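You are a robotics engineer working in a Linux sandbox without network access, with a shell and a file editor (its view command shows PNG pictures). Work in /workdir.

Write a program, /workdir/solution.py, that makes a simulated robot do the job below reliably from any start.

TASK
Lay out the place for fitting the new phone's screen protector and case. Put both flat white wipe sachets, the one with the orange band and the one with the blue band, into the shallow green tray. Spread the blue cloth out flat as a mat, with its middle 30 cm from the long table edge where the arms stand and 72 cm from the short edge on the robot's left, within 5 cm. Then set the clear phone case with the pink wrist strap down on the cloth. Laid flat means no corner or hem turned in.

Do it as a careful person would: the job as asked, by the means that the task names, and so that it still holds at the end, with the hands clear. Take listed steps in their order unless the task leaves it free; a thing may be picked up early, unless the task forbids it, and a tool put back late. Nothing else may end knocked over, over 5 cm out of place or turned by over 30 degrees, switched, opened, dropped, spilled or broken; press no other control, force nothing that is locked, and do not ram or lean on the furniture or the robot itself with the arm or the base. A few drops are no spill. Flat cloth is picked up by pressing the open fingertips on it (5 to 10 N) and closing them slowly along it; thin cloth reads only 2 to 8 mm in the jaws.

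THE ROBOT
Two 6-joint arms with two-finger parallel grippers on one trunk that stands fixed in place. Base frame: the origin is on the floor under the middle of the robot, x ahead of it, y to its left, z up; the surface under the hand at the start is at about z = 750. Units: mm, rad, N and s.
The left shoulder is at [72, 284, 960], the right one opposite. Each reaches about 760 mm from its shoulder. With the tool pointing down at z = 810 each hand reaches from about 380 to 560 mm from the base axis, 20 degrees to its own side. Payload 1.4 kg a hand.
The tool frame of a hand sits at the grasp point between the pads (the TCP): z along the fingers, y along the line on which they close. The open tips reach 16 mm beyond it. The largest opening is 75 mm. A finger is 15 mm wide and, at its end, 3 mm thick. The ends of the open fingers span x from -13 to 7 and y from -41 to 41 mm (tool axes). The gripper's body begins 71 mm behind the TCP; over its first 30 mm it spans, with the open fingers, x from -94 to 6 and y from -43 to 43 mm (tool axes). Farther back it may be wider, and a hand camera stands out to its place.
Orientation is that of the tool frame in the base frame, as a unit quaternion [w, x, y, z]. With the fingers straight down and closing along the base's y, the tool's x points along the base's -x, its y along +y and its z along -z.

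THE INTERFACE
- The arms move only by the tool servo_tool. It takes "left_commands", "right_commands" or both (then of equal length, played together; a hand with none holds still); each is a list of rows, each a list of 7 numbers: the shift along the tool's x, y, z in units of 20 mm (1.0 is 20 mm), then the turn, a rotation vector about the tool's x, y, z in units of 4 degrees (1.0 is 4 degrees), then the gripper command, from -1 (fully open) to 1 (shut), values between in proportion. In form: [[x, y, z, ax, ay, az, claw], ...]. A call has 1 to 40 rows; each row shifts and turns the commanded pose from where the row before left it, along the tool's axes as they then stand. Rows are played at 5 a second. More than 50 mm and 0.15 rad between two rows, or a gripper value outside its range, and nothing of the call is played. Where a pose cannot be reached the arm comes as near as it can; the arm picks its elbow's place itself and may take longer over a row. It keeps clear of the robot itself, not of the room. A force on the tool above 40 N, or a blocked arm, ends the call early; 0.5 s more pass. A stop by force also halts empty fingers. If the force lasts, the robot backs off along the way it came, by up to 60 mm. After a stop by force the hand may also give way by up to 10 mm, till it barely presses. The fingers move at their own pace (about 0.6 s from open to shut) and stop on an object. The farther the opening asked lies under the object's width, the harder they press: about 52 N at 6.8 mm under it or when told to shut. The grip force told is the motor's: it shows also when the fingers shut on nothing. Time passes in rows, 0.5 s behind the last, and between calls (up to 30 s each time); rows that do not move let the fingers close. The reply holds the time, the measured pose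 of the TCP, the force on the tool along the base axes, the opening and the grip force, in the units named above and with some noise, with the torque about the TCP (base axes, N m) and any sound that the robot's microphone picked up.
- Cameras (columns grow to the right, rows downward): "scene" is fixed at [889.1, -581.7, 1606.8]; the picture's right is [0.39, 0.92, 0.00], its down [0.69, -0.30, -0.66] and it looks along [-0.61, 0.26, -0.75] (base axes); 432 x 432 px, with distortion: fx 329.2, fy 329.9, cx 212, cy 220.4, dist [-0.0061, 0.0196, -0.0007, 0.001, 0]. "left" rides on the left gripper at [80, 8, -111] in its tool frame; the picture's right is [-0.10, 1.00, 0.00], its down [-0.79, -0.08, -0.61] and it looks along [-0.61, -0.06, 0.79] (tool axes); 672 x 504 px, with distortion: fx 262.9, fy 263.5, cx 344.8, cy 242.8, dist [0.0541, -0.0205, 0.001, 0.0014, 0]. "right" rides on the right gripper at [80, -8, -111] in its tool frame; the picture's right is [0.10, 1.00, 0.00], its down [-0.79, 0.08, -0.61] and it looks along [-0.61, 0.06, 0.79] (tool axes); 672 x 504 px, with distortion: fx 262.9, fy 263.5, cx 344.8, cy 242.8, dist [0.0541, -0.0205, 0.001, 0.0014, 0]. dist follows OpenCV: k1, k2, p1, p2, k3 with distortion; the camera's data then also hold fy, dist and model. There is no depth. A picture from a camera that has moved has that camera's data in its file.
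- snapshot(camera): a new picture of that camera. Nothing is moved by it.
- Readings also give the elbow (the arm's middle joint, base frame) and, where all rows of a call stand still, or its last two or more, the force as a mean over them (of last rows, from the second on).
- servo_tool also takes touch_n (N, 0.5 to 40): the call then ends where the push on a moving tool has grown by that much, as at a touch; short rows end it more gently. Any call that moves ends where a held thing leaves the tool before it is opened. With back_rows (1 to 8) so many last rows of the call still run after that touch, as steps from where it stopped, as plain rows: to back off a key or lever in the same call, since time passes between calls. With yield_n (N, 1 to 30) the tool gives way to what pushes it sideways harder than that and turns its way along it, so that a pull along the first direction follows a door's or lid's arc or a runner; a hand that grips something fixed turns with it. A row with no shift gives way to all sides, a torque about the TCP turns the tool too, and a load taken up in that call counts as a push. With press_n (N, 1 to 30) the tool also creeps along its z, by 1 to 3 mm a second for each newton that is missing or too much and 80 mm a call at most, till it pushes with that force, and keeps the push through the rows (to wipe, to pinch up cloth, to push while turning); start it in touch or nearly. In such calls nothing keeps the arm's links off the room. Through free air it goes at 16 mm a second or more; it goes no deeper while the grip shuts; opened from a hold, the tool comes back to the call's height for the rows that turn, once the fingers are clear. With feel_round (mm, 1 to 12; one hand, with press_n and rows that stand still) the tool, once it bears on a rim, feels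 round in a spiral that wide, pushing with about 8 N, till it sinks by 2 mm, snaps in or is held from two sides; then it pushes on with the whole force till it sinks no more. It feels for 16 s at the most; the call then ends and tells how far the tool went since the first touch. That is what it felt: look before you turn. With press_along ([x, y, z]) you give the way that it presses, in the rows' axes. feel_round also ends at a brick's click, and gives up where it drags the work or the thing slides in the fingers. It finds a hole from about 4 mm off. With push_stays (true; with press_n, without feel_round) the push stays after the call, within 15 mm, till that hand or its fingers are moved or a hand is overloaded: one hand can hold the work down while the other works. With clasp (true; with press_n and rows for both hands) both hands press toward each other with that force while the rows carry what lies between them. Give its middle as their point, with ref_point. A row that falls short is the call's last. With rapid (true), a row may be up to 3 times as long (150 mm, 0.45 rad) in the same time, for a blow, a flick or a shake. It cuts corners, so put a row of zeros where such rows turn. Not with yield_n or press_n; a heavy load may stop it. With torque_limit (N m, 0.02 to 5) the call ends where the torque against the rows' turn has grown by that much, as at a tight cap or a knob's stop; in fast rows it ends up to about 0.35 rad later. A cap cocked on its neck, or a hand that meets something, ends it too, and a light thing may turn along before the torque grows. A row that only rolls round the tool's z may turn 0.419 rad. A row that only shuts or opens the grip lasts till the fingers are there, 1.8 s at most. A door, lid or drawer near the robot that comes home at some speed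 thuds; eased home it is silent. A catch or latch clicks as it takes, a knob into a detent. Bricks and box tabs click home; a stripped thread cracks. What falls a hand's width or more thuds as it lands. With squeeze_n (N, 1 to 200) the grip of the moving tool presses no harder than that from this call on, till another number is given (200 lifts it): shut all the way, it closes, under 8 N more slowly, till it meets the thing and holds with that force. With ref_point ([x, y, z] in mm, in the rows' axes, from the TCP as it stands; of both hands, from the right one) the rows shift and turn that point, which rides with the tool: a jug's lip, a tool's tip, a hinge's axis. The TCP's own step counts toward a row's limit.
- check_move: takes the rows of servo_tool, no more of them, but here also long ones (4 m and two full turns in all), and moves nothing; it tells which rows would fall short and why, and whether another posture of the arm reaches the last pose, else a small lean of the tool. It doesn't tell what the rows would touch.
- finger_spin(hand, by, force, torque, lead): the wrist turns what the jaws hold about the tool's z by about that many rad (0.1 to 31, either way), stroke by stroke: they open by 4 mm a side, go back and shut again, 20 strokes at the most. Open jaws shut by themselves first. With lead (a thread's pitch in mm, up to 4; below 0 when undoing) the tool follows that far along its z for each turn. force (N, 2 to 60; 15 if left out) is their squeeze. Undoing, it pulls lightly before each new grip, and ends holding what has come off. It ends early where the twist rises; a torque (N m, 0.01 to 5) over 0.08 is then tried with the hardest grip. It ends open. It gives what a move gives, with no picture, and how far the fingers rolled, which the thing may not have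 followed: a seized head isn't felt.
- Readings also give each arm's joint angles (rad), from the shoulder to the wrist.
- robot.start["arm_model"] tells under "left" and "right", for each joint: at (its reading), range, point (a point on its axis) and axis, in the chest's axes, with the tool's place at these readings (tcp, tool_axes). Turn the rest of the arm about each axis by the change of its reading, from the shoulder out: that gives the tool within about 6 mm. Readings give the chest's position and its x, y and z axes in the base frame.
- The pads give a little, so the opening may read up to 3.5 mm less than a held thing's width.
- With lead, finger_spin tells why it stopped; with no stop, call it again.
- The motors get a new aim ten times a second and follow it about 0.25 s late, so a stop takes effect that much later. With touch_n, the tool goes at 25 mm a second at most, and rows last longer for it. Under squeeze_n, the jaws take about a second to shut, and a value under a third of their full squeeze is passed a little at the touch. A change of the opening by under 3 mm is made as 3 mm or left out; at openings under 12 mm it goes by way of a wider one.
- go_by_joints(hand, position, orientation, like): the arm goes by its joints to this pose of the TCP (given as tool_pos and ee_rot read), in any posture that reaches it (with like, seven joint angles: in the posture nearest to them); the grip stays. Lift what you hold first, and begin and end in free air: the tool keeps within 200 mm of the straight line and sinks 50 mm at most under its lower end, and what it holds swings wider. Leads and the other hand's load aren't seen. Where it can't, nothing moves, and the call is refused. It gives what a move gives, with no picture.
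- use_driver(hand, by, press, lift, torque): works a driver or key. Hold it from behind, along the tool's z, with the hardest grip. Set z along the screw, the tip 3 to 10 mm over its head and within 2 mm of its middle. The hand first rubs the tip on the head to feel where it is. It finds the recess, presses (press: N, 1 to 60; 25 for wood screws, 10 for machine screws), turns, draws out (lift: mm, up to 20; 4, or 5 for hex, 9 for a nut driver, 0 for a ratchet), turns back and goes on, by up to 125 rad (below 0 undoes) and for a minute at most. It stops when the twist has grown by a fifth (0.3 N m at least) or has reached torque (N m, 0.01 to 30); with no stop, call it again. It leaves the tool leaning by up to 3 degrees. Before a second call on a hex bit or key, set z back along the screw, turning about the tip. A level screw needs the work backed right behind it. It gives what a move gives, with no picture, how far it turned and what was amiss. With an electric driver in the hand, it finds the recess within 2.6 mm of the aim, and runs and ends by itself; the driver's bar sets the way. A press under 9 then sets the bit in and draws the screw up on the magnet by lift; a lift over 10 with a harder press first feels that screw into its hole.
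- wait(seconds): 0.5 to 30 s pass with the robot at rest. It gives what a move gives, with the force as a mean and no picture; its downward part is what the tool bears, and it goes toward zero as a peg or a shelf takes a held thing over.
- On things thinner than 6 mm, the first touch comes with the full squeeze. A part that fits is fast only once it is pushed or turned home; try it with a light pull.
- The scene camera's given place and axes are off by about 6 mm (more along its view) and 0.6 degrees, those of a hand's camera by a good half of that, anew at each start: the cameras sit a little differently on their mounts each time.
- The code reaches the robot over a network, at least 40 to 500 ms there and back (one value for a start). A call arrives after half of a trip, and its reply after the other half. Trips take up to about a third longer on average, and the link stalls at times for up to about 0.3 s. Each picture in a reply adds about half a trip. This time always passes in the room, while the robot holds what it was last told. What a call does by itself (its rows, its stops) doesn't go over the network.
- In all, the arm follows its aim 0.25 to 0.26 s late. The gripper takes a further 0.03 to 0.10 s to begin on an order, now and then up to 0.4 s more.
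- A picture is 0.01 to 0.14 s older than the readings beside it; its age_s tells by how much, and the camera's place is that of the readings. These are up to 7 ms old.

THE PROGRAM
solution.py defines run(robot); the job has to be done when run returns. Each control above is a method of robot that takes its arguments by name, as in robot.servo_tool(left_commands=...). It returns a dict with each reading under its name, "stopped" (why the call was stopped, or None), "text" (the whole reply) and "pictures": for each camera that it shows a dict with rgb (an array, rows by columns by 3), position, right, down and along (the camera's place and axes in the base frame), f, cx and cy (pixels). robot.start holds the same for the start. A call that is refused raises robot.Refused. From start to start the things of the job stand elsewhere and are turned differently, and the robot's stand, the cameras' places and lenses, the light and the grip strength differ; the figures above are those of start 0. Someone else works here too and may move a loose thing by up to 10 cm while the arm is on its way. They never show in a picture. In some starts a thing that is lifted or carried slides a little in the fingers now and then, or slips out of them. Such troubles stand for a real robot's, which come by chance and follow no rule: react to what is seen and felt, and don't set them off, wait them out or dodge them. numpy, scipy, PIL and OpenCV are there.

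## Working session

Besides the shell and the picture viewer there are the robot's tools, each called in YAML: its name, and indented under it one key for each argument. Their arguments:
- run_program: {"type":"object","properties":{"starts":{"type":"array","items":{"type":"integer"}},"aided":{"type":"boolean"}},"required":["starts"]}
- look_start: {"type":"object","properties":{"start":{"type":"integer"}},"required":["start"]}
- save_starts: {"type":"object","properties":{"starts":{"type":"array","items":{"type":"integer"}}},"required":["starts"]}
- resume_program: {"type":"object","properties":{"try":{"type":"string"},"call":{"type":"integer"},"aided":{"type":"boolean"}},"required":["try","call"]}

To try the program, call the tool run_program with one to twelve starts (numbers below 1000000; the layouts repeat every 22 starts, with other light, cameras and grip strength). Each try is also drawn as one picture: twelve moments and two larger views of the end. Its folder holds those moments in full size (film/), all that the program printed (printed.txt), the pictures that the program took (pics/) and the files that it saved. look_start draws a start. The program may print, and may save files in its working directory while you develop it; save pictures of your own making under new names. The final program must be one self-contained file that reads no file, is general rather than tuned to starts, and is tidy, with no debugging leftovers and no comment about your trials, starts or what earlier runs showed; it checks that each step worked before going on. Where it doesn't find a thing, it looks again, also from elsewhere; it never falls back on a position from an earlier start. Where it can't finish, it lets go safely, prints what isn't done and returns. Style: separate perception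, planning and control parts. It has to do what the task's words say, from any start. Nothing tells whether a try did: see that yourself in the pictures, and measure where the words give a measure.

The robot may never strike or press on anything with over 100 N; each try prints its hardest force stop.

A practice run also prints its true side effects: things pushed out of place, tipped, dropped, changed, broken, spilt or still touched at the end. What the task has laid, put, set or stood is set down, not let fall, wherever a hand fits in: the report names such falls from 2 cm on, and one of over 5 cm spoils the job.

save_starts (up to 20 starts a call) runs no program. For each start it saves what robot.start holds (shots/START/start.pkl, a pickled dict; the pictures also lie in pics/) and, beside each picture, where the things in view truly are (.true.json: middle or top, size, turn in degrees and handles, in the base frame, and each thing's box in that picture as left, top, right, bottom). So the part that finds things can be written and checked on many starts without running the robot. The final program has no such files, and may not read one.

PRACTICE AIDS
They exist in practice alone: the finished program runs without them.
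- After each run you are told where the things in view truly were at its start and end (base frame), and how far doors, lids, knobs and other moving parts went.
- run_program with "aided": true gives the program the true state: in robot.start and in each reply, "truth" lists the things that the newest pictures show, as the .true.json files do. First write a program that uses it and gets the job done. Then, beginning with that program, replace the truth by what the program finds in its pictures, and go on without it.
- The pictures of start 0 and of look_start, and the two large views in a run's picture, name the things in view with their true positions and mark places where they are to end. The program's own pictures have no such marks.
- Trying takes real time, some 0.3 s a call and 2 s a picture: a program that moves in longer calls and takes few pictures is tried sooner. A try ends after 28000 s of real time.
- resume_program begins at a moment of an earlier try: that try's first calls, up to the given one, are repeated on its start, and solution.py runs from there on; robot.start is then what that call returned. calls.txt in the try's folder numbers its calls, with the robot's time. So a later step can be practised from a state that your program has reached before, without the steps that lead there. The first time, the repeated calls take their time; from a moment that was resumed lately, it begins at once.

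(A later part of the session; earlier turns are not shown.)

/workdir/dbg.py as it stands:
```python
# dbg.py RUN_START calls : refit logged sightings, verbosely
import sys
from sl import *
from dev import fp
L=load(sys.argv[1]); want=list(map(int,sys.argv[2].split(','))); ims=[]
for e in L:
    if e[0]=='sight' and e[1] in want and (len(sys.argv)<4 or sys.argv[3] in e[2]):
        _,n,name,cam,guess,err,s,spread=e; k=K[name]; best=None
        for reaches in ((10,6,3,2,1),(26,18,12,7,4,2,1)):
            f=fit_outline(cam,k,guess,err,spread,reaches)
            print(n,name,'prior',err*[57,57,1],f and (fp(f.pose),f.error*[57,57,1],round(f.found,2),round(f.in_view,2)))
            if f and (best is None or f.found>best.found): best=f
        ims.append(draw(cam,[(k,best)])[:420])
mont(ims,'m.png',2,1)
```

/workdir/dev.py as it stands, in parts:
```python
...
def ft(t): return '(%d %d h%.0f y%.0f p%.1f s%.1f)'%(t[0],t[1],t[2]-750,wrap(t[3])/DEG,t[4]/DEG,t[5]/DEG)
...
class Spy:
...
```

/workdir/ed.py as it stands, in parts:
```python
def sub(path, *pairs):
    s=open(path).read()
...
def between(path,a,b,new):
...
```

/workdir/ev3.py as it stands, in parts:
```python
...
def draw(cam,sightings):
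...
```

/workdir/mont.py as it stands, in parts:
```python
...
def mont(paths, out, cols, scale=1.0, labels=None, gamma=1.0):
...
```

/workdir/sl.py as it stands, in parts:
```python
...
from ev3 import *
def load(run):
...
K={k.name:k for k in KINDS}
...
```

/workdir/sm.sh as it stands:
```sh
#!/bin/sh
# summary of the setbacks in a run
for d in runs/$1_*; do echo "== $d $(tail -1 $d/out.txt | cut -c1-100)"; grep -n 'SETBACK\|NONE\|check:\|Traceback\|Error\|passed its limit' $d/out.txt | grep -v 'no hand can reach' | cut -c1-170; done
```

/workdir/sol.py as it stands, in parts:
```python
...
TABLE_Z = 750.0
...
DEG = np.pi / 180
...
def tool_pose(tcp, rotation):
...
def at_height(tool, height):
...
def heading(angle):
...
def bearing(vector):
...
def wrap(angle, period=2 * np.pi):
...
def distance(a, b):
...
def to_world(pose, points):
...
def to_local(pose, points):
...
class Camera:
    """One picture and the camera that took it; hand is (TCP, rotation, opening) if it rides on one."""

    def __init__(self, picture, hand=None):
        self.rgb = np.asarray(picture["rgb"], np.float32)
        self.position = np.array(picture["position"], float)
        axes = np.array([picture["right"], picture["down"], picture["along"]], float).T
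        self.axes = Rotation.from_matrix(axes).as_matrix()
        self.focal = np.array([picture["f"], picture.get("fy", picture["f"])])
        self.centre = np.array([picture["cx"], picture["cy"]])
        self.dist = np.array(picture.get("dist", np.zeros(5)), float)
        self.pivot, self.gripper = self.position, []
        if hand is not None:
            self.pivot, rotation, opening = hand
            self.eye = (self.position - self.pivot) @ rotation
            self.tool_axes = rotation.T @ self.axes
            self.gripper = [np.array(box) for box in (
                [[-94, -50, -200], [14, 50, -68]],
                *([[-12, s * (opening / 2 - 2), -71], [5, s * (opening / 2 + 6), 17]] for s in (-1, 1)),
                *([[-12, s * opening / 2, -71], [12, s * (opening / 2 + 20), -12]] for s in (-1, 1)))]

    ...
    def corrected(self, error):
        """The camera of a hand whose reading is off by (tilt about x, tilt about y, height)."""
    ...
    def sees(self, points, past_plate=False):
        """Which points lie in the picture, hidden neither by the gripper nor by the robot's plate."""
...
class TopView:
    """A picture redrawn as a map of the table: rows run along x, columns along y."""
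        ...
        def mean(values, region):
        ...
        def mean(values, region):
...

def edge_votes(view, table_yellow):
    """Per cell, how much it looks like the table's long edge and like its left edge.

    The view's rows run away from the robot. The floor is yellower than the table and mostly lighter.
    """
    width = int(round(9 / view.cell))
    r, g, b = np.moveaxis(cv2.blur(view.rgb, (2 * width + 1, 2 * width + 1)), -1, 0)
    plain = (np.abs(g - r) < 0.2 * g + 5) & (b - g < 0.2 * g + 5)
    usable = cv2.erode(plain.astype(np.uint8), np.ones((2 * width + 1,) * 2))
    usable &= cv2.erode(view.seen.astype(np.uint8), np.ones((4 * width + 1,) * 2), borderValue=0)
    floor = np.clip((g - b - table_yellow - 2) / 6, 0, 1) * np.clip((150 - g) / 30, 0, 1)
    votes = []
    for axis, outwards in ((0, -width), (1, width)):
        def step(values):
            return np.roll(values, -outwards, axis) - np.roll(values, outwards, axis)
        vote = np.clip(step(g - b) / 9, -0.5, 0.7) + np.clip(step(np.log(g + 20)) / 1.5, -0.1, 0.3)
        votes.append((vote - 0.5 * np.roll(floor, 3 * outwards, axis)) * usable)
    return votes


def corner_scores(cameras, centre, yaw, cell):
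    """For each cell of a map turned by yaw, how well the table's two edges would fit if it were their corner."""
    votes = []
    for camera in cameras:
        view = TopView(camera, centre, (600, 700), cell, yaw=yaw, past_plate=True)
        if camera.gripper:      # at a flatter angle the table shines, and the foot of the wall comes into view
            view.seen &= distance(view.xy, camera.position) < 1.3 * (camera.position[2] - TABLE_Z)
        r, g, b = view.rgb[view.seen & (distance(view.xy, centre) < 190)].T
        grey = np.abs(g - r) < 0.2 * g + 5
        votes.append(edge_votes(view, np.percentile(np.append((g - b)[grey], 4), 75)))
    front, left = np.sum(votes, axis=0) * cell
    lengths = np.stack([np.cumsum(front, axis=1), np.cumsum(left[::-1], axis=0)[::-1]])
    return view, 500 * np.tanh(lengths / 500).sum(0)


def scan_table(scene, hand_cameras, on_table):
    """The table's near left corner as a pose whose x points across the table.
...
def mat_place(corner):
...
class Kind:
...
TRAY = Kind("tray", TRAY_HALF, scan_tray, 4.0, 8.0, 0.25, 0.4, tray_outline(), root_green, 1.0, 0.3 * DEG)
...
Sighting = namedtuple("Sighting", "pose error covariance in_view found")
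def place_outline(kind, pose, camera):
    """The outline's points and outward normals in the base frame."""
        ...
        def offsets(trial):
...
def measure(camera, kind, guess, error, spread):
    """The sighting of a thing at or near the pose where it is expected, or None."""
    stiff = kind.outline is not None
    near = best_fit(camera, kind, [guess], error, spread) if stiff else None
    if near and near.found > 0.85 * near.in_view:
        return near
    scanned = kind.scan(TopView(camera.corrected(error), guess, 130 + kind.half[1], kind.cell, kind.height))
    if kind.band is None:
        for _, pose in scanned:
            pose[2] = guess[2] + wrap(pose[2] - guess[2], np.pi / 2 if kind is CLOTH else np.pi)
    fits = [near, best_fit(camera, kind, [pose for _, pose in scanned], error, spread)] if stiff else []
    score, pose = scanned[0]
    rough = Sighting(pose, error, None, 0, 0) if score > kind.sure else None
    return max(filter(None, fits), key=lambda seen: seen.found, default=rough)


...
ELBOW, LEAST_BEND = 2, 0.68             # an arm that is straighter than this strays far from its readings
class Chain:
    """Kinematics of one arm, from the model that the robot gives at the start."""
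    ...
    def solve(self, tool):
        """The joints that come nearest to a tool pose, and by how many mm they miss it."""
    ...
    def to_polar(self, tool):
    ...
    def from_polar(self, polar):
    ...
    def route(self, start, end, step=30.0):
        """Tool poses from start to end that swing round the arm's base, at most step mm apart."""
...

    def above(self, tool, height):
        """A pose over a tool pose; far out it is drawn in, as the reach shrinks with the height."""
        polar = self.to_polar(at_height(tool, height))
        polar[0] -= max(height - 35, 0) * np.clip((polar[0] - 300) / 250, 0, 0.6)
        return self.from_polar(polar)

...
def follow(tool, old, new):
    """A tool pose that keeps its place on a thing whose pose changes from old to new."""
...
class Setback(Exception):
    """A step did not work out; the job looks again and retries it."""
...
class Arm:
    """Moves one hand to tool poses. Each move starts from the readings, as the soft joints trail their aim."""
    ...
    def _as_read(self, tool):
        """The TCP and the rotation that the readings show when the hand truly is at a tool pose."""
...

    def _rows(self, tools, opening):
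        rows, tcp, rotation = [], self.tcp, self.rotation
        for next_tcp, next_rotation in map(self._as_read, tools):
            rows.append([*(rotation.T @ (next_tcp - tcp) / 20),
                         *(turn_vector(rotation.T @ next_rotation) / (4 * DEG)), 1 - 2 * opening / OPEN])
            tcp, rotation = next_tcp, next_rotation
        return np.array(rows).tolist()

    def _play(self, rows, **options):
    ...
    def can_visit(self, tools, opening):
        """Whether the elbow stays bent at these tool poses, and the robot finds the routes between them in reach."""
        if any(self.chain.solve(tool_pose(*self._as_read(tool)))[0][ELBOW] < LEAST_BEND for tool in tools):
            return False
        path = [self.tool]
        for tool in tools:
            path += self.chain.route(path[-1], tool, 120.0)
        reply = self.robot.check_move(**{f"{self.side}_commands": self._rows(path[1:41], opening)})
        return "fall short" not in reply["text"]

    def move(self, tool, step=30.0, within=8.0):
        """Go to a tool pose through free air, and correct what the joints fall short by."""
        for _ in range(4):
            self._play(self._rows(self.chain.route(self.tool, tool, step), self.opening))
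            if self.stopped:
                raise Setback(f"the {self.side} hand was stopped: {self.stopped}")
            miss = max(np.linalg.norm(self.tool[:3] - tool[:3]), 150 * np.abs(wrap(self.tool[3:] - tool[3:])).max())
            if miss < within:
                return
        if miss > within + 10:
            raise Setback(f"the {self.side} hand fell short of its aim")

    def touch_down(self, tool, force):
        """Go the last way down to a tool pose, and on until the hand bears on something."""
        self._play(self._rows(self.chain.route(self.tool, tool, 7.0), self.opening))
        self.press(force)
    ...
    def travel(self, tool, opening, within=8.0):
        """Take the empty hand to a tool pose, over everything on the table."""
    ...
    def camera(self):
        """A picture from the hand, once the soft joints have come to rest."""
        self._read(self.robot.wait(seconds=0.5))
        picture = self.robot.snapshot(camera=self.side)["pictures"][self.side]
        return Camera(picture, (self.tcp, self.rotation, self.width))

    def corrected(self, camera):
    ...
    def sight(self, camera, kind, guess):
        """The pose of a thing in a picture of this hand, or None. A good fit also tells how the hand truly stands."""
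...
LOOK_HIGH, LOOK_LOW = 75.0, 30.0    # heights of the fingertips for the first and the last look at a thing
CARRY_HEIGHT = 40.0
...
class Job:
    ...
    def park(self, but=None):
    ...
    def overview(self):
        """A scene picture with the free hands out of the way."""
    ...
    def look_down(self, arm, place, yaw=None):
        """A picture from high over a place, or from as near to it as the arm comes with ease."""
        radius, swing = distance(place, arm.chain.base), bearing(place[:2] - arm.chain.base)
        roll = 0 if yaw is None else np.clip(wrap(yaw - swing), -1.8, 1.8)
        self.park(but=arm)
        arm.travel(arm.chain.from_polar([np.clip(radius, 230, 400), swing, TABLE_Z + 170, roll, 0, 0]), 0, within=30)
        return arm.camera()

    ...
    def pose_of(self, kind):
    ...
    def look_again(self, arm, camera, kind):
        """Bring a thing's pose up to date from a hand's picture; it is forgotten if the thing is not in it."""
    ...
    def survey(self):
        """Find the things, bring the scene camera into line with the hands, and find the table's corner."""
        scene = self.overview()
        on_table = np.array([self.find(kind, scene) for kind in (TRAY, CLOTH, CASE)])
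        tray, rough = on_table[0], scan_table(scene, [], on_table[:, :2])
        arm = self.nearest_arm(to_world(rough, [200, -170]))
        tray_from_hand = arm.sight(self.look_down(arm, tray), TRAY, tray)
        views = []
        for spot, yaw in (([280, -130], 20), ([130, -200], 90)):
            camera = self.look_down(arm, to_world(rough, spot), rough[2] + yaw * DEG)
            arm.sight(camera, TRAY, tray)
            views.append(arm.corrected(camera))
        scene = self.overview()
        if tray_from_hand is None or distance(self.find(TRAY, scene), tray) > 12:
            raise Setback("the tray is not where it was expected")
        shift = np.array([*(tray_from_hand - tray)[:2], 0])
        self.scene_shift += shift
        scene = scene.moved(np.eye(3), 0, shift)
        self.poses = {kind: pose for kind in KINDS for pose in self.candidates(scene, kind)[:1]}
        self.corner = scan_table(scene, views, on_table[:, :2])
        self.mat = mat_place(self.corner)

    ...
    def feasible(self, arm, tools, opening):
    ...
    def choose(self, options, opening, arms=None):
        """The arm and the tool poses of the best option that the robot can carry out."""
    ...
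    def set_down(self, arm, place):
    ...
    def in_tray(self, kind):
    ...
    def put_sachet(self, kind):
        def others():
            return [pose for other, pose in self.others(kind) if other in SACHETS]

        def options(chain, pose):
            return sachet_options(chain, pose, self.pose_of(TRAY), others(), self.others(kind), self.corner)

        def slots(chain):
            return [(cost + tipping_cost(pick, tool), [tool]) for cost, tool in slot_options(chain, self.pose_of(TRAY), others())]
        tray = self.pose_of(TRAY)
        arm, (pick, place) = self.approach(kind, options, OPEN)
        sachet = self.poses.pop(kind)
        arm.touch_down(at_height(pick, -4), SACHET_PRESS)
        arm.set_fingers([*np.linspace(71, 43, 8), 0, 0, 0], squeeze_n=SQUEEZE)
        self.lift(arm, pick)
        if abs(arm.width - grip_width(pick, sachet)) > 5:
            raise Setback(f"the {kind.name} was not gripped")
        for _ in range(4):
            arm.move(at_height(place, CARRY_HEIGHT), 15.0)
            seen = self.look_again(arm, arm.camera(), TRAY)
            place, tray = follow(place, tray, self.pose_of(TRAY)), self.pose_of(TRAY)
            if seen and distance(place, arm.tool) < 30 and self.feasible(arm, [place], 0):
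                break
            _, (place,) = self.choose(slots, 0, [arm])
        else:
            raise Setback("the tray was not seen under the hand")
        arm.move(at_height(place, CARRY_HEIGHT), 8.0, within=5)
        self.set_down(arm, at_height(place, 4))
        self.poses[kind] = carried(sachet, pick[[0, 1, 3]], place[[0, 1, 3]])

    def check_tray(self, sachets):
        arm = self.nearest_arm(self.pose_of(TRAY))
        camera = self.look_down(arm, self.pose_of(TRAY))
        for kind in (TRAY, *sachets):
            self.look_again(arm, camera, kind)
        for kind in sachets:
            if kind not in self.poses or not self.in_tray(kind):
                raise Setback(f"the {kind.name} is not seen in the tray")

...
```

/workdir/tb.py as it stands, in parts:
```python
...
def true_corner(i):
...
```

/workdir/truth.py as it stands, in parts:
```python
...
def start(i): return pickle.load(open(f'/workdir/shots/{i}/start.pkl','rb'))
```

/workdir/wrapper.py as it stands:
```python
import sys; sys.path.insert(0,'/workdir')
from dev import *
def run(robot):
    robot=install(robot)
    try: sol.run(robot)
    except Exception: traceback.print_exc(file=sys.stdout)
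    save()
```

```bash
cd /workdir; sh sm.sh 022
```

```text
== runs/022_start0 Not done: both sachets in the tray; the cloth flat at its place; the case on the cloth
64:!!! SETBACK 77 the right hand fell short of its aim
70:!!! SETBACK 81 the right hand fell short of its aim
75: 84  see e blue band NONE guess (498 -13 141)
76:!!! SETBACK 84 the sachet with the blue band is not seen in the tray
83: 89  see e blue band NONE guess (495 -21 150)
84:!!! SETBACK 89 the sachet with the blue band is not seen in the tray
91: 94  see e blue band NONE guess (496 -23 150)
92:!!! SETBACK 94 the sachet with the blue band is not seen in the tray
99: 99  see e blue band NONE guess (495 -23 150)
100:!!! SETBACK 99 the sachet with the blue band is not seen in the tray
== runs/022_start13 Not done: both sachets in the tray; the cloth flat at its place; the case on the cloth
30:!!! SETBACK 34 the right hand was stopped: stopped in row 3 (right hand): the held thing left the tool; the commanded pose is now the measured one
64: 73  see orange band NONE guess (487 -91 120)
65: 73  see e blue band NONE guess (562 -74 28)
66:!!! SETBACK 73 the sachet with the orange band is not seen in the tray
73: 79  see orange band NONE guess (483 -93 120)
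74: 79  see e blue band NONE guess (569 -60 30)
75:!!! SETBACK 79 the sachet with the orange band is not seen in the tray
83: 85  see e blue band NONE guess (571 -62 30)
84:!!! SETBACK 85 the sachet with the blue band is not seen in the tray
91: 90  see e blue band NONE guess (578 -67 29)
92:!!! SETBACK 90 the sachet with the blue band is not seen in the tray
98: 95  see orange band NONE guess (490 -89 118)
99: 95  see e blue band NONE guess (564 -49 31)
100:!!! SETBACK 95 the sachet with the orange band is not seen in the tray
== runs/022_start14 The job is done.
== runs/022_start18 The job is done.
== runs/022_start4 Not done: both sachets in the tray; the cloth flat at its place; the case on the cloth
65: 75  see e blue band NONE guess (521 33 51)
66:!!! SETBACK 75 the sachet with the blue band is not seen in the tray
73: 80  see e blue band NONE guess (519 22 45)
74:!!! SETBACK 80 the sachet with the blue band is not seen in the tray
81: 85  see e blue band NONE guess (520 23 45)
82:!!! SETBACK 85 the sachet with the blue band is not seen in the tray
89: 90  see e blue band NONE guess (520 25 45)
90:!!! SETBACK 90 the sachet with the blue band is not seen in the tray
97: 95  see e blue band NONE guess (519 25 45)
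98:!!! SETBACK 95 the sachet with the blue band is not seen in the tray
105:100  see e blue band NONE guess (520 24 45)
106:!!! SETBACK 100 the sachet with the blue band is not seen in the tray
== runs/022_start9 The job is done.
72: 85  see e blue band NONE guess (473 -15 -53)
73:!!! SETBACK 85 the sachet with the blue band is not seen in the tray
80: 90  see e blue band NONE guess (469 -11 -45)
81:!!! SETBACK 90 the sachet with the blue band is not seen in the tray
90:  check: right hand would fall short: row 2, 3, 4, 5, 6 (row 2: the arm would meet the robot's body; short by 42.0 mm and 0.105 rad; another posture of the arm
91:  check: right hand would fall short: row 2, 3, 4, 5 (row 2: the arm would meet the robot's body; short by 42.0 mm and 0.105 rad; no clear posture reaches the 
95:  check: right hand would fall short: row 2, 3, 4 (row 2: the arm would meet the robot's body; short by 15.0 mm and 0.0 rad; another posture of the arm reaches
96:  check: right hand would fall short: row 1, 2, 3, 4, 5, 6 (row 1: the arm would meet the robot's body; short by 7.0 mm and 0.122 rad; another posture of the a
97:  check: right hand would fall short: row 1, 2, 3, 4, 5 (row 1: the arm would meet the robot's body; short by 7.0 mm and 0.122 rad; no clear posture reaches th
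98:  check: right hand would fall short: row 2, 3, 4 (row 2: the arm would meet the robot's body; short by 15.0 mm and 0.0 rad; another posture of the arm reaches
99:  check: right hand would fall short: row 2, 3 (row 2: the arm would meet the robot's body; short by 15.0 mm and 0.0 rad; another posture of the arm reaches th
168:195  see e blue band NONE guess (465 -13 -53)
169:!!! SETBACK 195 the sachet with the blue band is not seen in the tray
176:200  see e blue band NONE guess (470 -11 -45)
177:!!! SETBACK 200 the sachet with the blue band is not seen in the tray
```

```bash
cd /workdir && python - <<'E'
from sl import *
ims=[]
for run,n in (('022_start0',84),('022_start4',75),('022_start13',73),('022_start9',85)):
    L=load(run); S=[e for e in L if e[0]=='sight' and e[1]==n]
    ims.append(draw(S[0][3],[(K[e[2]],e[6]) for e in S])[:420])
mont(ims,'m.png',2,1)
E
sed -n '52,76p' runs/022_start0/out.txt | cut -c1-150; sed -n '45,66p' runs/022_start13/out.txt | cut -c1-150
```

```text
 65  see tray (469 -41 141) e[ 3.4 -2.7 -0.5] 0.80/0.82 guess (468 -45 141)
 67 r  1r (495 -9 h49 y141 p-12.4 s-1.0) w48.9 F[-6 -5  0]  
 68 r  2r (495 -10 h44 y141 p-12.1 s-0.6) w48.9 F[-2 -2  1]  
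 69 r  6r (492 -12 h5 y141 p-12.0 s0.0) w48.9 F[-9 -8  2]  
 70 r  4r (492 -12 h5 y141 p-12.1 s-0.1) w48.9 F[-8 -7  3] press_n=2.5 
 71 r  4r (495 -11 h5 y141 p-12.4 s-0.6) w62.1 F[-5 -5  3]  
 72 r  5r (488 -17 h29 y141 p-12.0 s1.9) w62.1 F[ 0  0 -2]  
 73 r  3r (489 -17 h55 y141 p-12.0 s1.8) w62.1 F[ 0  1 -2]  
 74 r 18r (478 -25 h77 y127 p-9.8 s0.2) w27.0 F[ 6  6 -2]  
 75 r 15r (469 -31 h81 y120 p-9.2 s0.1) w0.0 F[ 7  8 -1]  
 76 r 14r (466 -34 h80 y117 p-8.8 s0.0) w0.0 F[ 4  4 -1]  
 77 r 14r (459 -40 h85 y111 p-8.4 s-0.1) w0.0 F[ 2  2 -1]  
!!! SETBACK 77 the right hand fell short of its aim
Setback: the right hand fell short of its aim
 78 r 13r (453 -45 h90 y105 p-7.3 s-0.4) w0.0 F[ 4  4 -2]  
 79 r 12r (445 -51 h98 y96 p-6.3 s-0.6) w0.0 F[5 4 0]  
 80 r 11r (438 -56 h107 y87 p-5.2 s-1.3) w0.0 F[-2  0 -1]  
 81 r  9r (420 -69 h129 y66 p-2.8 s-0.7) w0.0 F[3 3 0]  
!!! SETBACK 81 the right hand fell short of its aim
Setback: the right hand fell short of its aim
 82 r  6r (397 -86 h168 y32 p-0.1 s0.1) w0.0 F[-3  0 -1]  
 84  see tray (474 -42 141) e[ 2.6 -2.3 -9. ] 0.58/0.58 guess (469 -41 141)
 84  see orange band (454 -71 -40) e[ 3.5 -2.  -7.6] 1.00/1.00 guess (456 -70 -40)
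 84  see e blue band NONE guess (498 -13 141)
!!! SETBACK 84 the sachet with the blue band is not seen in the tray
 51 r 11r (344 -144 h5 y-16 p23.5 s-0.1) w48.9 F[-2  0 11] squeeze_n=25.0 
 52 r  6r (334 -150 h21 y-15 p21.8 s-1.6) w48.9 F[-1  1 -2]  
 53 r  4r (333 -149 h40 y-16 p21.6 s-1.7) w48.9 F[-2 -1 -1]  
 54 r 16r (563 -78 h52 y27 p23.4 s0.4) w48.9 F[-12  -5   0]  
 55 r  1r (560 -80 h42 y28 p22.0 s0.1) w48.9 F[3 1 1]  
 57  see tray (567 -77 120) e[-2.  -1.6 -0.3] 0.00/0.00 guess (526 -99 118)
    chose right (600 -58 h4 y30 p30.0 s0.0)
 59 r  4r (599 -61 h39 y30 p29.6 s-0.3) w48.9 F[8 2 0]  
 61  see tray (545 -92 120) e[-1.7 -1.4 -0.7] 0.00/0.00 guess (567 -77 120)
 63 r  4r (573 -72 h28 y30 p28.4 s0.1) w48.9 F[ 7  4 -1]  
 64 r  2r (576 -72 h38 y30 p29.9 s0.2) w48.9 F[ 7  3 -2]  
 65 r  5r (583 -70 h21 y30 p31.6 s-0.0) w48.9 F[0 1 2]  
 66 r  4r (584 -70 h13 y30 p31.8 s-0.1) w48.9 F[-1  1  2] press_n=2.5 
 67 r  4r (586 -69 h11 y30 p32.4 s-0.1) w48.9 F[-2  0  4] press_n=2.5 
 68 r  4r (586 -68 h11 y30 p32.6 s0.1) w62.1 F[-3 -2  4]  
 69 r  5r (577 -72 h24 y30 p29.7 s0.3) w62.1 F[-2  0 -2]  
 70 r  4r (577 -72 h57 y30 p29.8 s0.3) w62.1 F[ 0  0 -2]  
 71 r  7r (425 -142 h171 y23 p0.1 s-0.1) w25.9 F[-3 -1 -3]  
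 73  see tray (529 -92 118) e[-2.1 -1.2 -3.9] 0.49/0.54 guess (545 -92 120)
 73  see orange band NONE guess (487 -91 120)
 73  see e blue band NONE guess (562 -74 28)
!!! SETBACK 73 the sachet with the orange band is not seen in the tray
```

View /workdir/m.png

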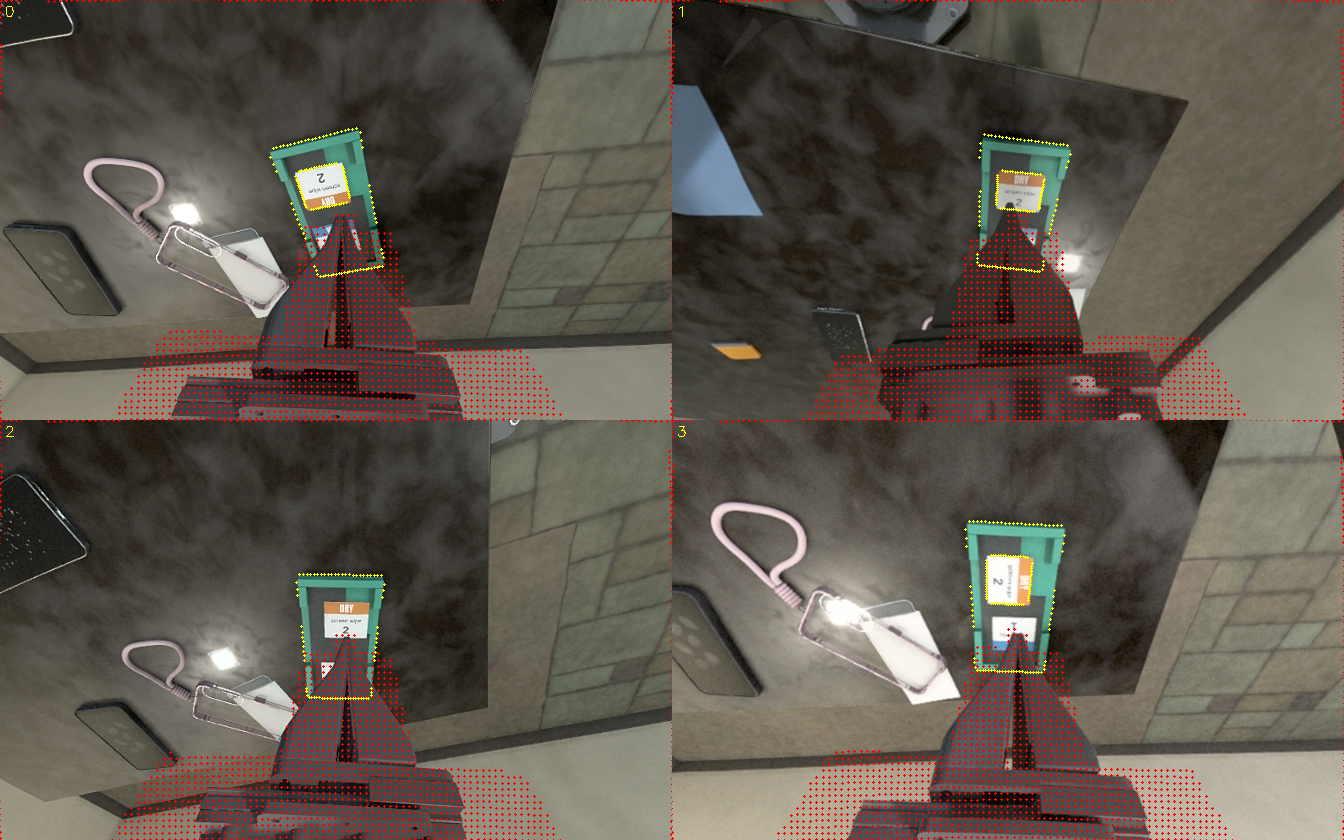

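```bash
cd /workdir && sed -n '72,83p' runs/022_start0/calls.txt; cat > solution.py <<'E'
import sys; sys.path.insert(0,'/workdir')
from dev import *
import pickle
def run(robot):
    S=pickle.load(open('/workdir/shots/0/start.pkl','rb'))
    for k in ('arm_model',): robot.start[k]=S[k]
    spy=Spy(robot); arm=Arm(spy,'right'); arm.misreading.offsets[6:8]=np.array([3.4,-2.7])*DEG
    print(ft(arm.tool),arm.joints)
    t=arm.chain.from_polar([400,0.56,920,0,0,0])
    path=arm.chain.route(arm.tool,t); print(*map(ft,path[:4]))
    print(robot.check_move(right_commands=arm._rows(path,0))['text'][:700])
    arm._play(arm._rows(path,0)); print(ft(arm.tool)); print(spy.last['text'][:1500])
E
```

```text
72 120.1 s servo_tool
73 121.3 s servo_tool
74 122.9 s servo_tool
75 123.9 s servo_tool
76 124.7 s servo_tool
77 125.7 s servo_tool
78 126.7 s servo_tool
79 127.7 s servo_tool
80 128.7 s servo_tool
81 130.1 s servo_tool
82 132.1 s servo_tool
83 133.3 s wait
```

resume_program:
  try: "022_start0"
  call: 73

```text
start 0: the program ran to its end; ended at 123 s after 2 calls; force stops 0; side effects: none; picture: runs/023_start0/film.png
truly, at the start (base frame, mm): dry wipe sachet middle [372.0, 95.0, 751.0], turned 150.0 degrees; fitting tray middle [465.0, -35.0, 756.0], turned 143.0 degrees; wet wipe sachet middle [301.0, -40.0, 751.0], turned 33.0 degrees; microfibre cloth middle [178.0, -252.0, 751.0], its own corners [[170.0, -144.0, 751.0], [74.0, -256.0, 751.0], [184.0, -355.0, 751.0], [280.0, -243.0, 751.0]], 100% lying open; clear middle patch top [163.0, -474.0, 750.0], turned -135.0 degrees; clear phone case middle [641.0, -98.0, 758.0], turned -178.0 degrees; new phone middle [501.0, -394.0, 755.0], turned -135.0 degrees; felt squeegee middle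 [406.0, -597.0, 753.0], turned -123.0 degrees; wrist strap middle [598.0, -240.0, 754.0]; card holder middle [3.0, -579.0, 752.0], turned -137.0 degrees; screen protector middle [629.0, -58.0, 751.0], turned 145.0 degrees; backing film middle [632.0, -60.0, 751.0], turned 145.0 degrees; paper sleeve middle [638.0, -46.0, 752.0]; triangle card middle [-43.0, -566.0, 751.0], turned -99.0 degrees; strap collar middle [640.0, -205.0, 756.0], turned to -0.8 degrees (shut -95.0, open 95.0)
truly, at the end (base frame, mm): dry wipe sachet middle [447.0, -66.0, 755.0], turned -38.0 degrees; fitting tray middle [467.0, -33.0, 756.0], turned 143.0 degrees; wet wipe sachet middle [495.0, -7.0, 755.0], turned 145.0 degrees; microfibre cloth middle [178.0, -252.0, 751.0], its own corners [[170.0, -144.0, 751.0], [74.0, -256.0, 751.0], [184.0, -355.0, 751.0], [280.0, -243.0, 751.0]], 100% lying open; clear middle patch top [163.0, -474.0, 750.0], turned -135.0 degrees; clear phone case middle [641.0, -98.0, 758.0], turned -178.0 degrees; screen protector middle [629.0, -58.0, 751.0], turned 145.0 degrees; backing film middle [632.0, -60.0, 751.0], turned 145.0 degrees; paper sleeve middle [638.0, -46.0, 752.0]; strap collar middle [640.0, -205.0, 756.0], turned to -0.8 degrees (shut -95.0, open 95.0); wrist strap middle [598.0, -240.0, 754.0]; new phone middle [501.0, -394.0, 755.0], turned -135.0 degrees; silicone phone case middle [795.0, -265.0, 755.0], turned -54.0 degrees; blue phone middle [795.0, -265.0, 755.0], turned -54.0 degrees
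truly, parts that move: strap collar turns from -95 (shut) to 95 (open) degrees: -0.8 at the start, -0.8 to -0.8 on the way, -0.8 at the end
(489 -17 h56 y141 p-12.1 s1.7) [ 0.7  1.2  0.7  1.4  1.8 -1.7]
(484 -21 h62 y135 p-11.4 s1.6) (479 -25 h69 y129 p-10.7 s1.5) (474 -29 h75 y123 p-10.1 s1.4) (469 -33 h81 y117 p-9.4 s1.3)
right hand would fall short: row 3, 4, 6, 9 (row 3: joint 4 at its end (1 is at the shoulder); short by 4.0 mm and 0.052 rad; another posture of the arm reaches the last pose)
(478 -25 h82 y126 p-10.0 s0.1)
time: 123.1
left_tool_pos: [261.3, 330.0, 1052.5]
left_ee_rot: [0.149, -0.074, 0.986, 0.012]
left_ft_force: [0.1, -0.5, -0.2]
left_wrist_torque: [0.01, -0.03, -0.01]
left_width: 75.0
left_grasp_force: 0.1
left_joint angles: [-0.147, -0.319, 0.0, 1.789, 1.372, 1.574, 0.003]
left_elbow: [-1.9, 291.0, 1210.9]
right_tool_pos: [478.2, -25.9, 847.8]
right_ee_rot: [0.077, 0.889, -0.446, 0.07]
right_ft_force: [5.7, 6.7, -0.1]
right_wrist_torque: [-0.02, 0.07, 0.04]
right_width: 21.9
right_grasp_force: 0.1
right_joint angles: [0.728, 1.243, 0.0, 0.447, 1.546, 1.758, -1.475]
right_elbow: [260.9, -120.0, 1045.0]
right hand out of reach, approached as far as the arm can: row 3 (row 3: joint 4 at its end (1 is at the shoulder); short by 4.0 mm and 0.052 rad)
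right joints allow a turn about the tool's z of: [0.0, -0.524]
chest position: [-0.1, 0.1, 960.1]
chest axes: [[1.0, 0.0, 0.0], [0.0, 1.0, 0.0], [0.0, 0.0, 1.0]]
```

```bash
cd /workdir && cp wrapper.py solution.py; python dbg.py 022_start13 57,61; grep -h 'see tray' runs/022*/out.txt runs/019*/out.txt | awk '$0~/0.00\/0.00/'
```

```text
57 tray prior [-2.  -1.6 -0.3] ('(510 -108 119)', array([-2.7,  0.3, -0.4]), np.float64(0.33), np.float64(0.51))
57 tray prior [-2.  -1.6 -0.3] ('(542 -91 119)', array([-2.6, -0.7, -0.3]), np.float64(0.28), np.float64(0.45))
61 tray prior [-1.7 -1.4 -0.7] ('(556 -84 119)', array([-1.6, -0.9, -0.5]), np.float64(0.14), np.float64(0.53))
61 tray prior [-1.7 -1.4 -0.7] ('(604 -57 114)', array([ 1. , -4.5, -6.4]), np.float64(0.21), np.float64(0.74))
 57  see tray (567 -77 120) e[-2.  -1.6 -0.3] 0.00/0.00 guess (526 -99 118)
 61  see tray (545 -92 120) e[-1.7 -1.4 -0.7] 0.00/0.00 guess (567 -77 120)
```

View /workdir/m.png

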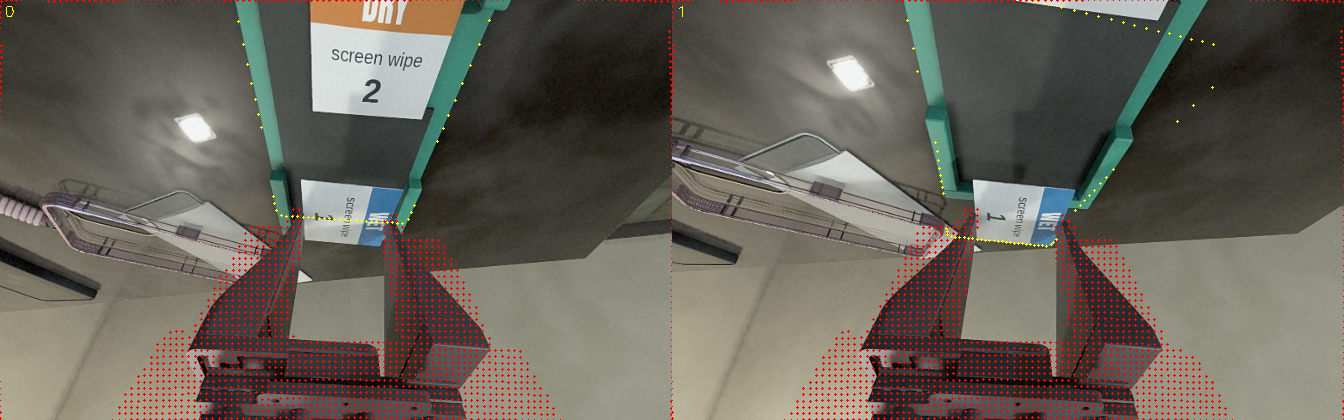

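```bash
cd /workdir && cat tb.py; grep -v '^ *[0-9]* [lr] ' runs/022_start9/out.txt | grep -v check: | sed -n '1,9p;/chose right (1[0-9][0-9] -[23]/,+14p' | cut -c1-200; python tb.py 022_start9
```

```text
# tb.py RUN_START... : show the table scan
import sys
from sl import *
def true_corner(i):
    p=things(i%22)['clear middle patch']; yaw=(p['yaw']+90)*DEG
    return np.array([*(np.array(p['top'][:2])-to_world(np.array([0,0,yaw]),[300,-720])),yaw])
def tview(cam,centre,yaw,corners):
    v=TopView(cam,centre,(500,620),3.0,yaw=yaw,past_plate=True)
    im=(255*(v.rgb[...,::-1]/255)**.6).astype(np.uint8).copy()
    for c,col in zip(corners,((0,255,0),(0,0,255))):
        for p in to_world(c,[[x,0] for x in range(0,800,40)]+[[0,-y] for y in range(0,1000,40)]):
            q=(to_local(v.frame,p)+v.half)/3; cv2.circle(im,(int(q[1]),int(q[0])),1,col,-1)
    return im[::-1,::-1].copy()
if __name__=='__main__':
    ims=[]
    for r in sys.argv[1:]:
        e=[e for e in load(r) if e[0]=='table'][-1]; sc,hc,on=e[1]; tc=true_corner(int(r.split('start')[1]))
        c=scan_table(sc,hc,on); print(r,mat_place(c)-mat_place(tc))
        ims+=[tview(k,on.mean(0),tc[2],[tc,c]) for k in (sc,*hc)]
    mont(ims,'m.png',3,1.2)
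    find tray (454 -42 130)
    find cloth (154 -290 45)
    find case (613 -137 -175)
  6  see tray (445 -35 126) e[ -4.2   0.4 -12. ] 0.61/0.61 guess (454 -42 130)
  9  see tray (458 -37 126) e[ -2.9   1.8 -10. ] 0.84/0.86 guess (454 -42 130)
 12  see tray (450 -38 127) e[ -4.7   0.7 -11.6] 0.61/0.61 guess (454 -42 130)
    find tray (454 -42 130)
    survey {'orange band': '(217 -35 120)', 'e blue band': '(295 -122 -45)', 'tray': '(446 -34 130)', 'cloth': '(146 -282 45)', 'case': '(604 -131 -180)'} corner (493 162 -45) mat [ 201.9 -561.9] shif
    chose right (217 -35 h0 y30 p-12.0 s0.0) (416 -58 h4 y-50 p-12.0 s0.0)
022_start9 [ 74.9 -52.9]
```

View /workdir/m.png

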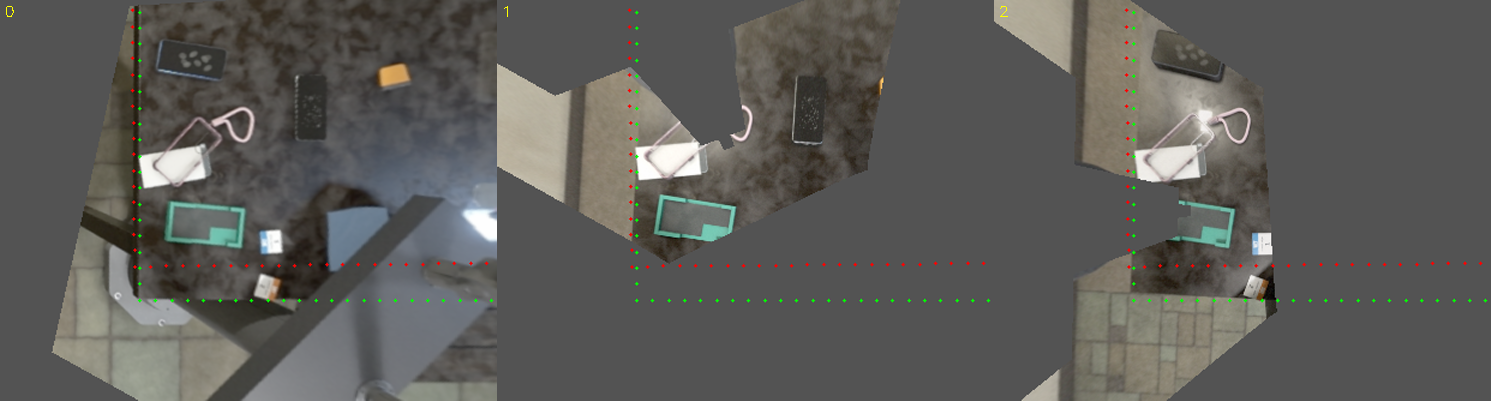

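```bash
cd /workdir && cat > tv.py <<'E'
import sys
from tb import *
ims=[]
for r in sys.argv[1:]:
    e=[e for e in load(r) if e[0]=='table'][-1]; sc,hc,on=e[1]; tc=true_corner(int(r.split('start')[1])); centre=on.mean(0)
    for camera in (sc,*hc):
        view = TopView(camera, centre, (600, 700), 7., yaw=tc[2], past_plate=True)
        if camera.gripper: view.seen &= distance(view.xy, camera.position) < 1.3 * (camera.position[2] - TABLE_Z)
        r_, g, b = view.rgb[view.seen & (distance(view.xy, centre) < 190)].T
        grey = np.abs(g - r_) < 0.2 * g + 5
        ty=np.percentile(np.append((g - b)[grey], 4), 75)
        f,l=edge_votes(view, ty); print(ty)
        im=np.dstack([np.clip(-f,0,1)*255,np.clip(l,0,1)*255,np.clip(f,0,1)*255]).astype(np.uint8); im[~view.seen]=60
        ims.append(im[::-1,::-1].copy())
        print((f.sum(1)*7).round()[30:70])
mont(ims,'m.png',3,2.2)
E
python tv.py 022_start9
```

```text
2.721229076385498
[-185. -152. -123.  -87.  -20.   25.  -59. -224. -254. -143.   21.   76.  103.   92.   48.   12.  -40.  -72. -105.  -92.  -90. -106.  -88.  -90.  -56.  -34.  -24.   -7.
    2.   33.   62.   75.  105.  133.  151.  122.   -4.  -49.  -62.  -10.]
6.3813135623931885
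[ 0.  0.  0.  0.  0.  0.  0.  0.  0.  0.  0.  0.  0.  0.  0.  0.  0.  0.  0.  0.  0.  0.  0.  0.  0.  0.  0.  0.  0.  0.  0.  0.  0.  0.  0.  0.  0.  2.  2. -6.]
5.854122161865234
[   0.    0.    0.   -7.  -16.  -30.  -44.  -45.  -54.  -78. -111. -106.  -97.  -88.  -92. -123. -169. -174.  -99.   43.  177.  235.  231.  154.   54.   18.   14.   18.
   19.    9.   -4.   -6.    1.    7.    6.   13.   -1.  -40.  -43.  -34.]
```

View /workdir/m.png

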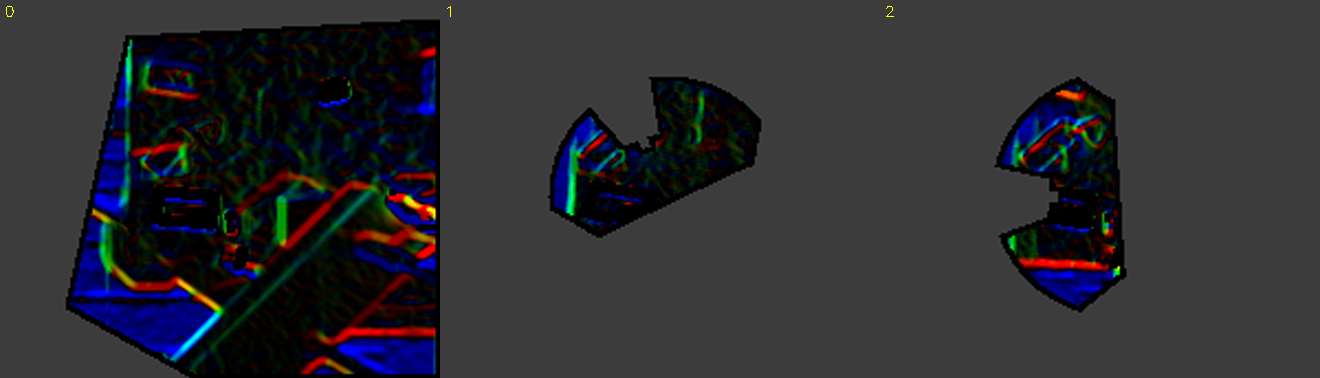

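```bash
cd /workdir && cat > p.py <<'E'
from ed import *
sub('src/b_see.py',
('''        votes.append(edge_votes(view, np.percentile(np.append((g - b)[grey], 4), 75)))
''','''        weight, expected = HAND_VOTE if camera.gripper else (1.0, 0.0)
        votes.append(weight * edge_votes(view, np.percentile(np.append((g - b)[grey], 4), 75), expected))
'''),
('def edge_votes(view, table_yellow):','def edge_votes(view, table_yellow, expected):'),
('''        votes.append((vote - 0.5 * np.roll(floor, 3 * outwards, axis)) * usable)
    return votes''','''        votes.append((vote - expected - 0.5 * np.roll(floor, 3 * outwards, axis)) * usable)
    return np.array(votes)'''),
('def corner_scores(','HAND_VOTE = (2.0, 0.1)\ndef corner_scores('),
('''            self.pivot, rotation, opening = hand''','''            self.pivot, rotation, opening, holding = hand'''),
('hand is (TCP, rotation, opening) if it rides on one','hand is (TCP, rotation, opening, holding) if it rides on one'),
('''                [[-94, -50, -200], [14, 50, -68]],
''','''                [[-94, -50, -200], [14, 50, -68]],
                *[[[-35, -opening / 2, 6], [30, opening / 2, 21]]] * holding,
'''))
sub('src/c_fit.py',
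('''    rough = Sighting(pose, error, None, 0, 0) if score > kind.sure else None
''','''    whole = not stiff or camera.corrected(error).sees(place_outline(kind, pose, camera)[0]).mean() > 0.75
    rough = Sighting(pose, error, None, 0, 0) if score > kind.sure and whole else None
'''))
sub('src/d_plan.py',
('''    def above(self, tool, height):''','''    def stretched(self, tool, least_bend):
        """Whether a tool pose lies too far out for the elbow or the wrist."""
        joints, miss = self.solve(tool)
        spare = np.minimum(joints - self.limits[:, 0], self.limits[:, 1] - joints)[:-1].min()
        return joints[ELBOW] < (1.2 if miss > 1 or spare < 0.04 else least_bend)

    def lookout(self, place, yaw=None):
        """A tool pose from which the hand's camera sees a place past the fingers; yaw turns the view aside."""
        radius, swing = distance(place, self.base), bearing(place[:2] - self.base)
        roll = 0 if yaw is None else np.clip(wrap(yaw - swing), -1.8, 1.8)
        lean = np.clip((radius - 370) / 400, 0, 0.45) if yaw is None else 0
        return self.from_polar([np.clip(radius, 230, 400 + 150 * lean), swing, TABLE_Z + 170, roll, lean, 0])

    def above(self, tool, height):'''))
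sub('src/e_control.py',
('''    def _rows(self, tools, opening):
''','''    def _stretched(self, tool, least_bend):
        return self.chain.stretched(tool_pose(*self._as_read(tool)), least_bend)

    def _drawn_in(self, tool):
        """A tool pose, or the nearest one towards the arm's base that does not stretch the arm."""
        for _ in range(12):
            if not self._stretched(tool, LEAST_BEND - 0.1):
                break
            tool = self.chain.from_polar(self.chain.to_polar(tool) - [5, 0, 0, 0, 0, 0])
        return tool

    def _rows(self, tools, opening):
'''),
('''        if any(self.chain.solve(tool_pose(*self._as_read(tool)))[0][ELBOW] < LEAST_BEND for tool in tools):''',
'''        if any(self._stretched(tool, LEAST_BEND) for tool in tools):'''),
('''            path += self.chain.route(path[-1], tool, 120.0)''','''            path += map(self._drawn_in, self.chain.route(path[-1], tool, 120.0))'''),
('''        for _ in range(4):
            self._play(self._rows(self.chain.route(self.tool, tool, step), self.opening))''',
'''        tool = self._drawn_in(tool)
        for _ in range(4):
            self._play(self._rows(map(self._drawn_in, self.chain.route(self.tool, tool, step)), self.opening))'''),
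('''(self.tcp, self.rotation, self.width))''','''(self.tcp, self.rotation, self.width, self.taken_at is not None))'''))
between('src/f_job.py','''        """A picture from high over a place''','''        return arm.camera()''','''        self.park(but=arm)
        arm.travel(arm.chain.lookout(place, yaw), 0, within=30)
''')
between('src/f_job.py','''        tray_from_hand = arm.sight''','''        scene = self.overview()
        if tray_from''','''        camera = self.look_down(arm, tray)
        tray_from_hand = arm.sight(camera, TRAY, tray)
        views = [arm.corrected(camera)]
        for spot, yaw in (([280, -130], 20), ([130, -200], 90)):
            camera = self.look_down(arm, to_world(rough, spot), rough[2] + yaw * DEG)
            arm.sight(camera, TRAY, tray)
            views.append(arm.corrected(camera))
''')
between('src/f_job.py','''        for _ in range(4):
            arm.move(at_height(place, CARRY_HEIGHT), 15.0)''','''        self.set_down(arm, at_height(place, 4))''','''        for _ in range(4):
            behind = tray[:2] - 35 * heading(place[3])
            arm.move(np.array([*behind, TABLE_Z + LOOK_HIGH, *place[3:]]), 15.0, within=12)
            seen = self.look_again(arm, arm.camera(), TRAY)
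            expected, tray = tray, self.pose_of(TRAY)
            place = follow(place, expected, tray)
            if seen and distance(tray, expected) < 35 and self.feasible(arm, [place], 0):
                break
            _, (place,) = self.choose(slots, 0, [arm])
        else:
            raise Setback("the tray was not seen under the hand")
        arm.move(at_height(place, CARRY_HEIGHT), 10.0, within=5)
''')
sub('src/f_job.py',('if kind not in self.poses or not self.in_tray(kind):','if not self.in_tray(kind):'))
E
python p.py && sh build.sh && cat > tc.py <<'E'
import sys,glob,sol
from tb import *
from multiprocessing import Pool
def one(d):
    L=load(d[5:]); T=[e for e in L if e[0]=='table']
    if len(T)<2: return d
    sc,hc,on=T[-1][1]; tc=true_corner(int(d.split('start')[1]))
    if len(hc)==2:
        e=[e for e in L if e[0]=='sight'][0]; hc=[e[3].corrected(e[6].error),*hc]
    out=d+' '
    for hv in eval(sys.argv[1]):
        sol.HAND_VOTE=hv; c=scan_table(sc,hc,on)
        out+=' | %4.0f %4.0f y%4.1f'%(*to_local(tc,mat_place(c))-[300,-720],wrap(c[2]-tc[2])/DEG)
    return out
if __name__=='__main__':
    D=sorted(d for p in sys.argv[2:] for d in glob.glob('runs/%s*'%p) if glob.glob(d+'/log.pkl'))
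    for r in Pool(2).imap(one,D): print(r)
E
python tc.py '[(1,0),(2,0),(2,.1),(2,.2),(3,.2)]' 018 019 022; python - <<'E'
import pickle
from sol import *
c=Chain(pickle.load(open('shots/7/start.pkl','rb')),'right')
for r in (230,380,420,470,520,560,650):
    t=c.lookout(c.base+[r,0]); print(r,c.to_polar(t).round(2),c.solve(t)[0].round(2))
E
```

```text
runs/018_start12  |   -3   -2 y-0.3 |   -3   -2 y-0.3 |   -3   -2 y-0.3 |   -3   -2 y-0.3 |   -3   -2 y-0.3
runs/018_start18  |   -8  -23 y-0.5 |   -8  -23 y-0.5 |   -8  -23 y-0.5 |   -8  -23 y-0.5 |   -7  -22 y-0.3
runs/018_start5  |    3   -4 y-0.3 |    3   -4 y-0.3 |    3   -4 y-0.3 |    3   -4 y-0.3 |    3   -4 y-0.3
runs/018_start7  |   -7   14 y-0.8 |   -7   14 y-0.8 |   -7   14 y-0.8 |   -7   14 y-0.8 |   -7   14 y-0.8
runs/019_start1  |    3   14 y 0.0 |    3   14 y 0.0 |    3   14 y 0.0 |    3   14 y 0.0 |    3   14 y 0.0
runs/019_start18  |   -9  -23 y-0.5 |   -9  -23 y-0.5 |   -9  -23 y-0.5 |   -9  -23 y-0.5 |   -9  -23 y-0.5
runs/019_start5  |    2   -5 y-0.5 |    2   -5 y-0.5 |    2   -5 y-0.5 |    2   -5 y-0.5 |    2   -5 y-0.5
runs/019_start7  |   -7   19 y-0.8 |   -5   17 y 0.0 |   -5   17 y 0.0 |   -5   17 y 0.0 |   -5   17 y 0.0
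runs/022_start0  |    8  -12 y-0.5 |    8  -12 y-0.5 |    8  -12 y-0.5 |    8  -12 y-0.5 |    8  -12 y-0.5
runs/022_start13  |   -5    7 y 0.3 |   -5    7 y 0.3 |   -5    7 y 0.3 |   -5    7 y 0.3 |   -5    7 y 0.3
runs/022_start14  |    2    6 y 0.3 |    2    6 y 0.3 |    2    6 y 0.3 |    2    6 y 0.3 |    2    6 y 0.3
runs/022_start18  |   -9  -23 y-0.5 |   -9  -23 y-0.5 |   -9  -23 y-0.5 |   -9  -23 y-0.5 |   -9  -23 y-0.5
runs/022_start4  |   25  -16 y 2.3 |   25  -16 y 2.3 |   25  -16 y 2.3 |   25  -16 y 2.3 |   25  -16 y 2.3
runs/022_start9  |   33   13 y 1.2 |   33   13 y 1.2 |   33   13 y 1.2 |   33   13 y 1.2 |   33   13 y 1.2
230 [230.   0. 920.   0.   0.   0.] [-0.    0.01  1.99  1.14  1.57 -0.  ]
380 [3.8e+02 0.0e+00 9.2e+02 0.0e+00 2.0e-02 0.0e+00] [-0.    0.57  1.26  1.28  1.57 -0.  ]
420 [4.1875e+02 0.0000e+00 9.2000e+02 0.0000e+00 1.2000e-01 0.0000e+00] [-0.    0.63  1.16  1.23  1.57 -0.  ]
470 [4.375e+02 0.000e+00 9.200e+02 0.000e+00 2.500e-01 0.000e+00] [-0.    0.57  1.26  1.06  1.57 -0.  ]
520 [4.5625e+02 0.0000e+00 9.2000e+02 0.0000e+00 3.8000e-01 0.0000e+00] [-0.    0.51  1.37  0.89  1.57 -0.  ]
560 [4.675e+02 0.000e+00 9.200e+02 0.000e+00 4.500e-01 0.000e+00] [-0.    0.48  1.43  0.78  1.57 -0.  ]
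650 [4.675e+02 0.000e+00 9.200e+02 0.000e+00 4.500e-01 0.000e+00] [-0.    0.48  1.43  0.78  1.57 -0.  ]
```

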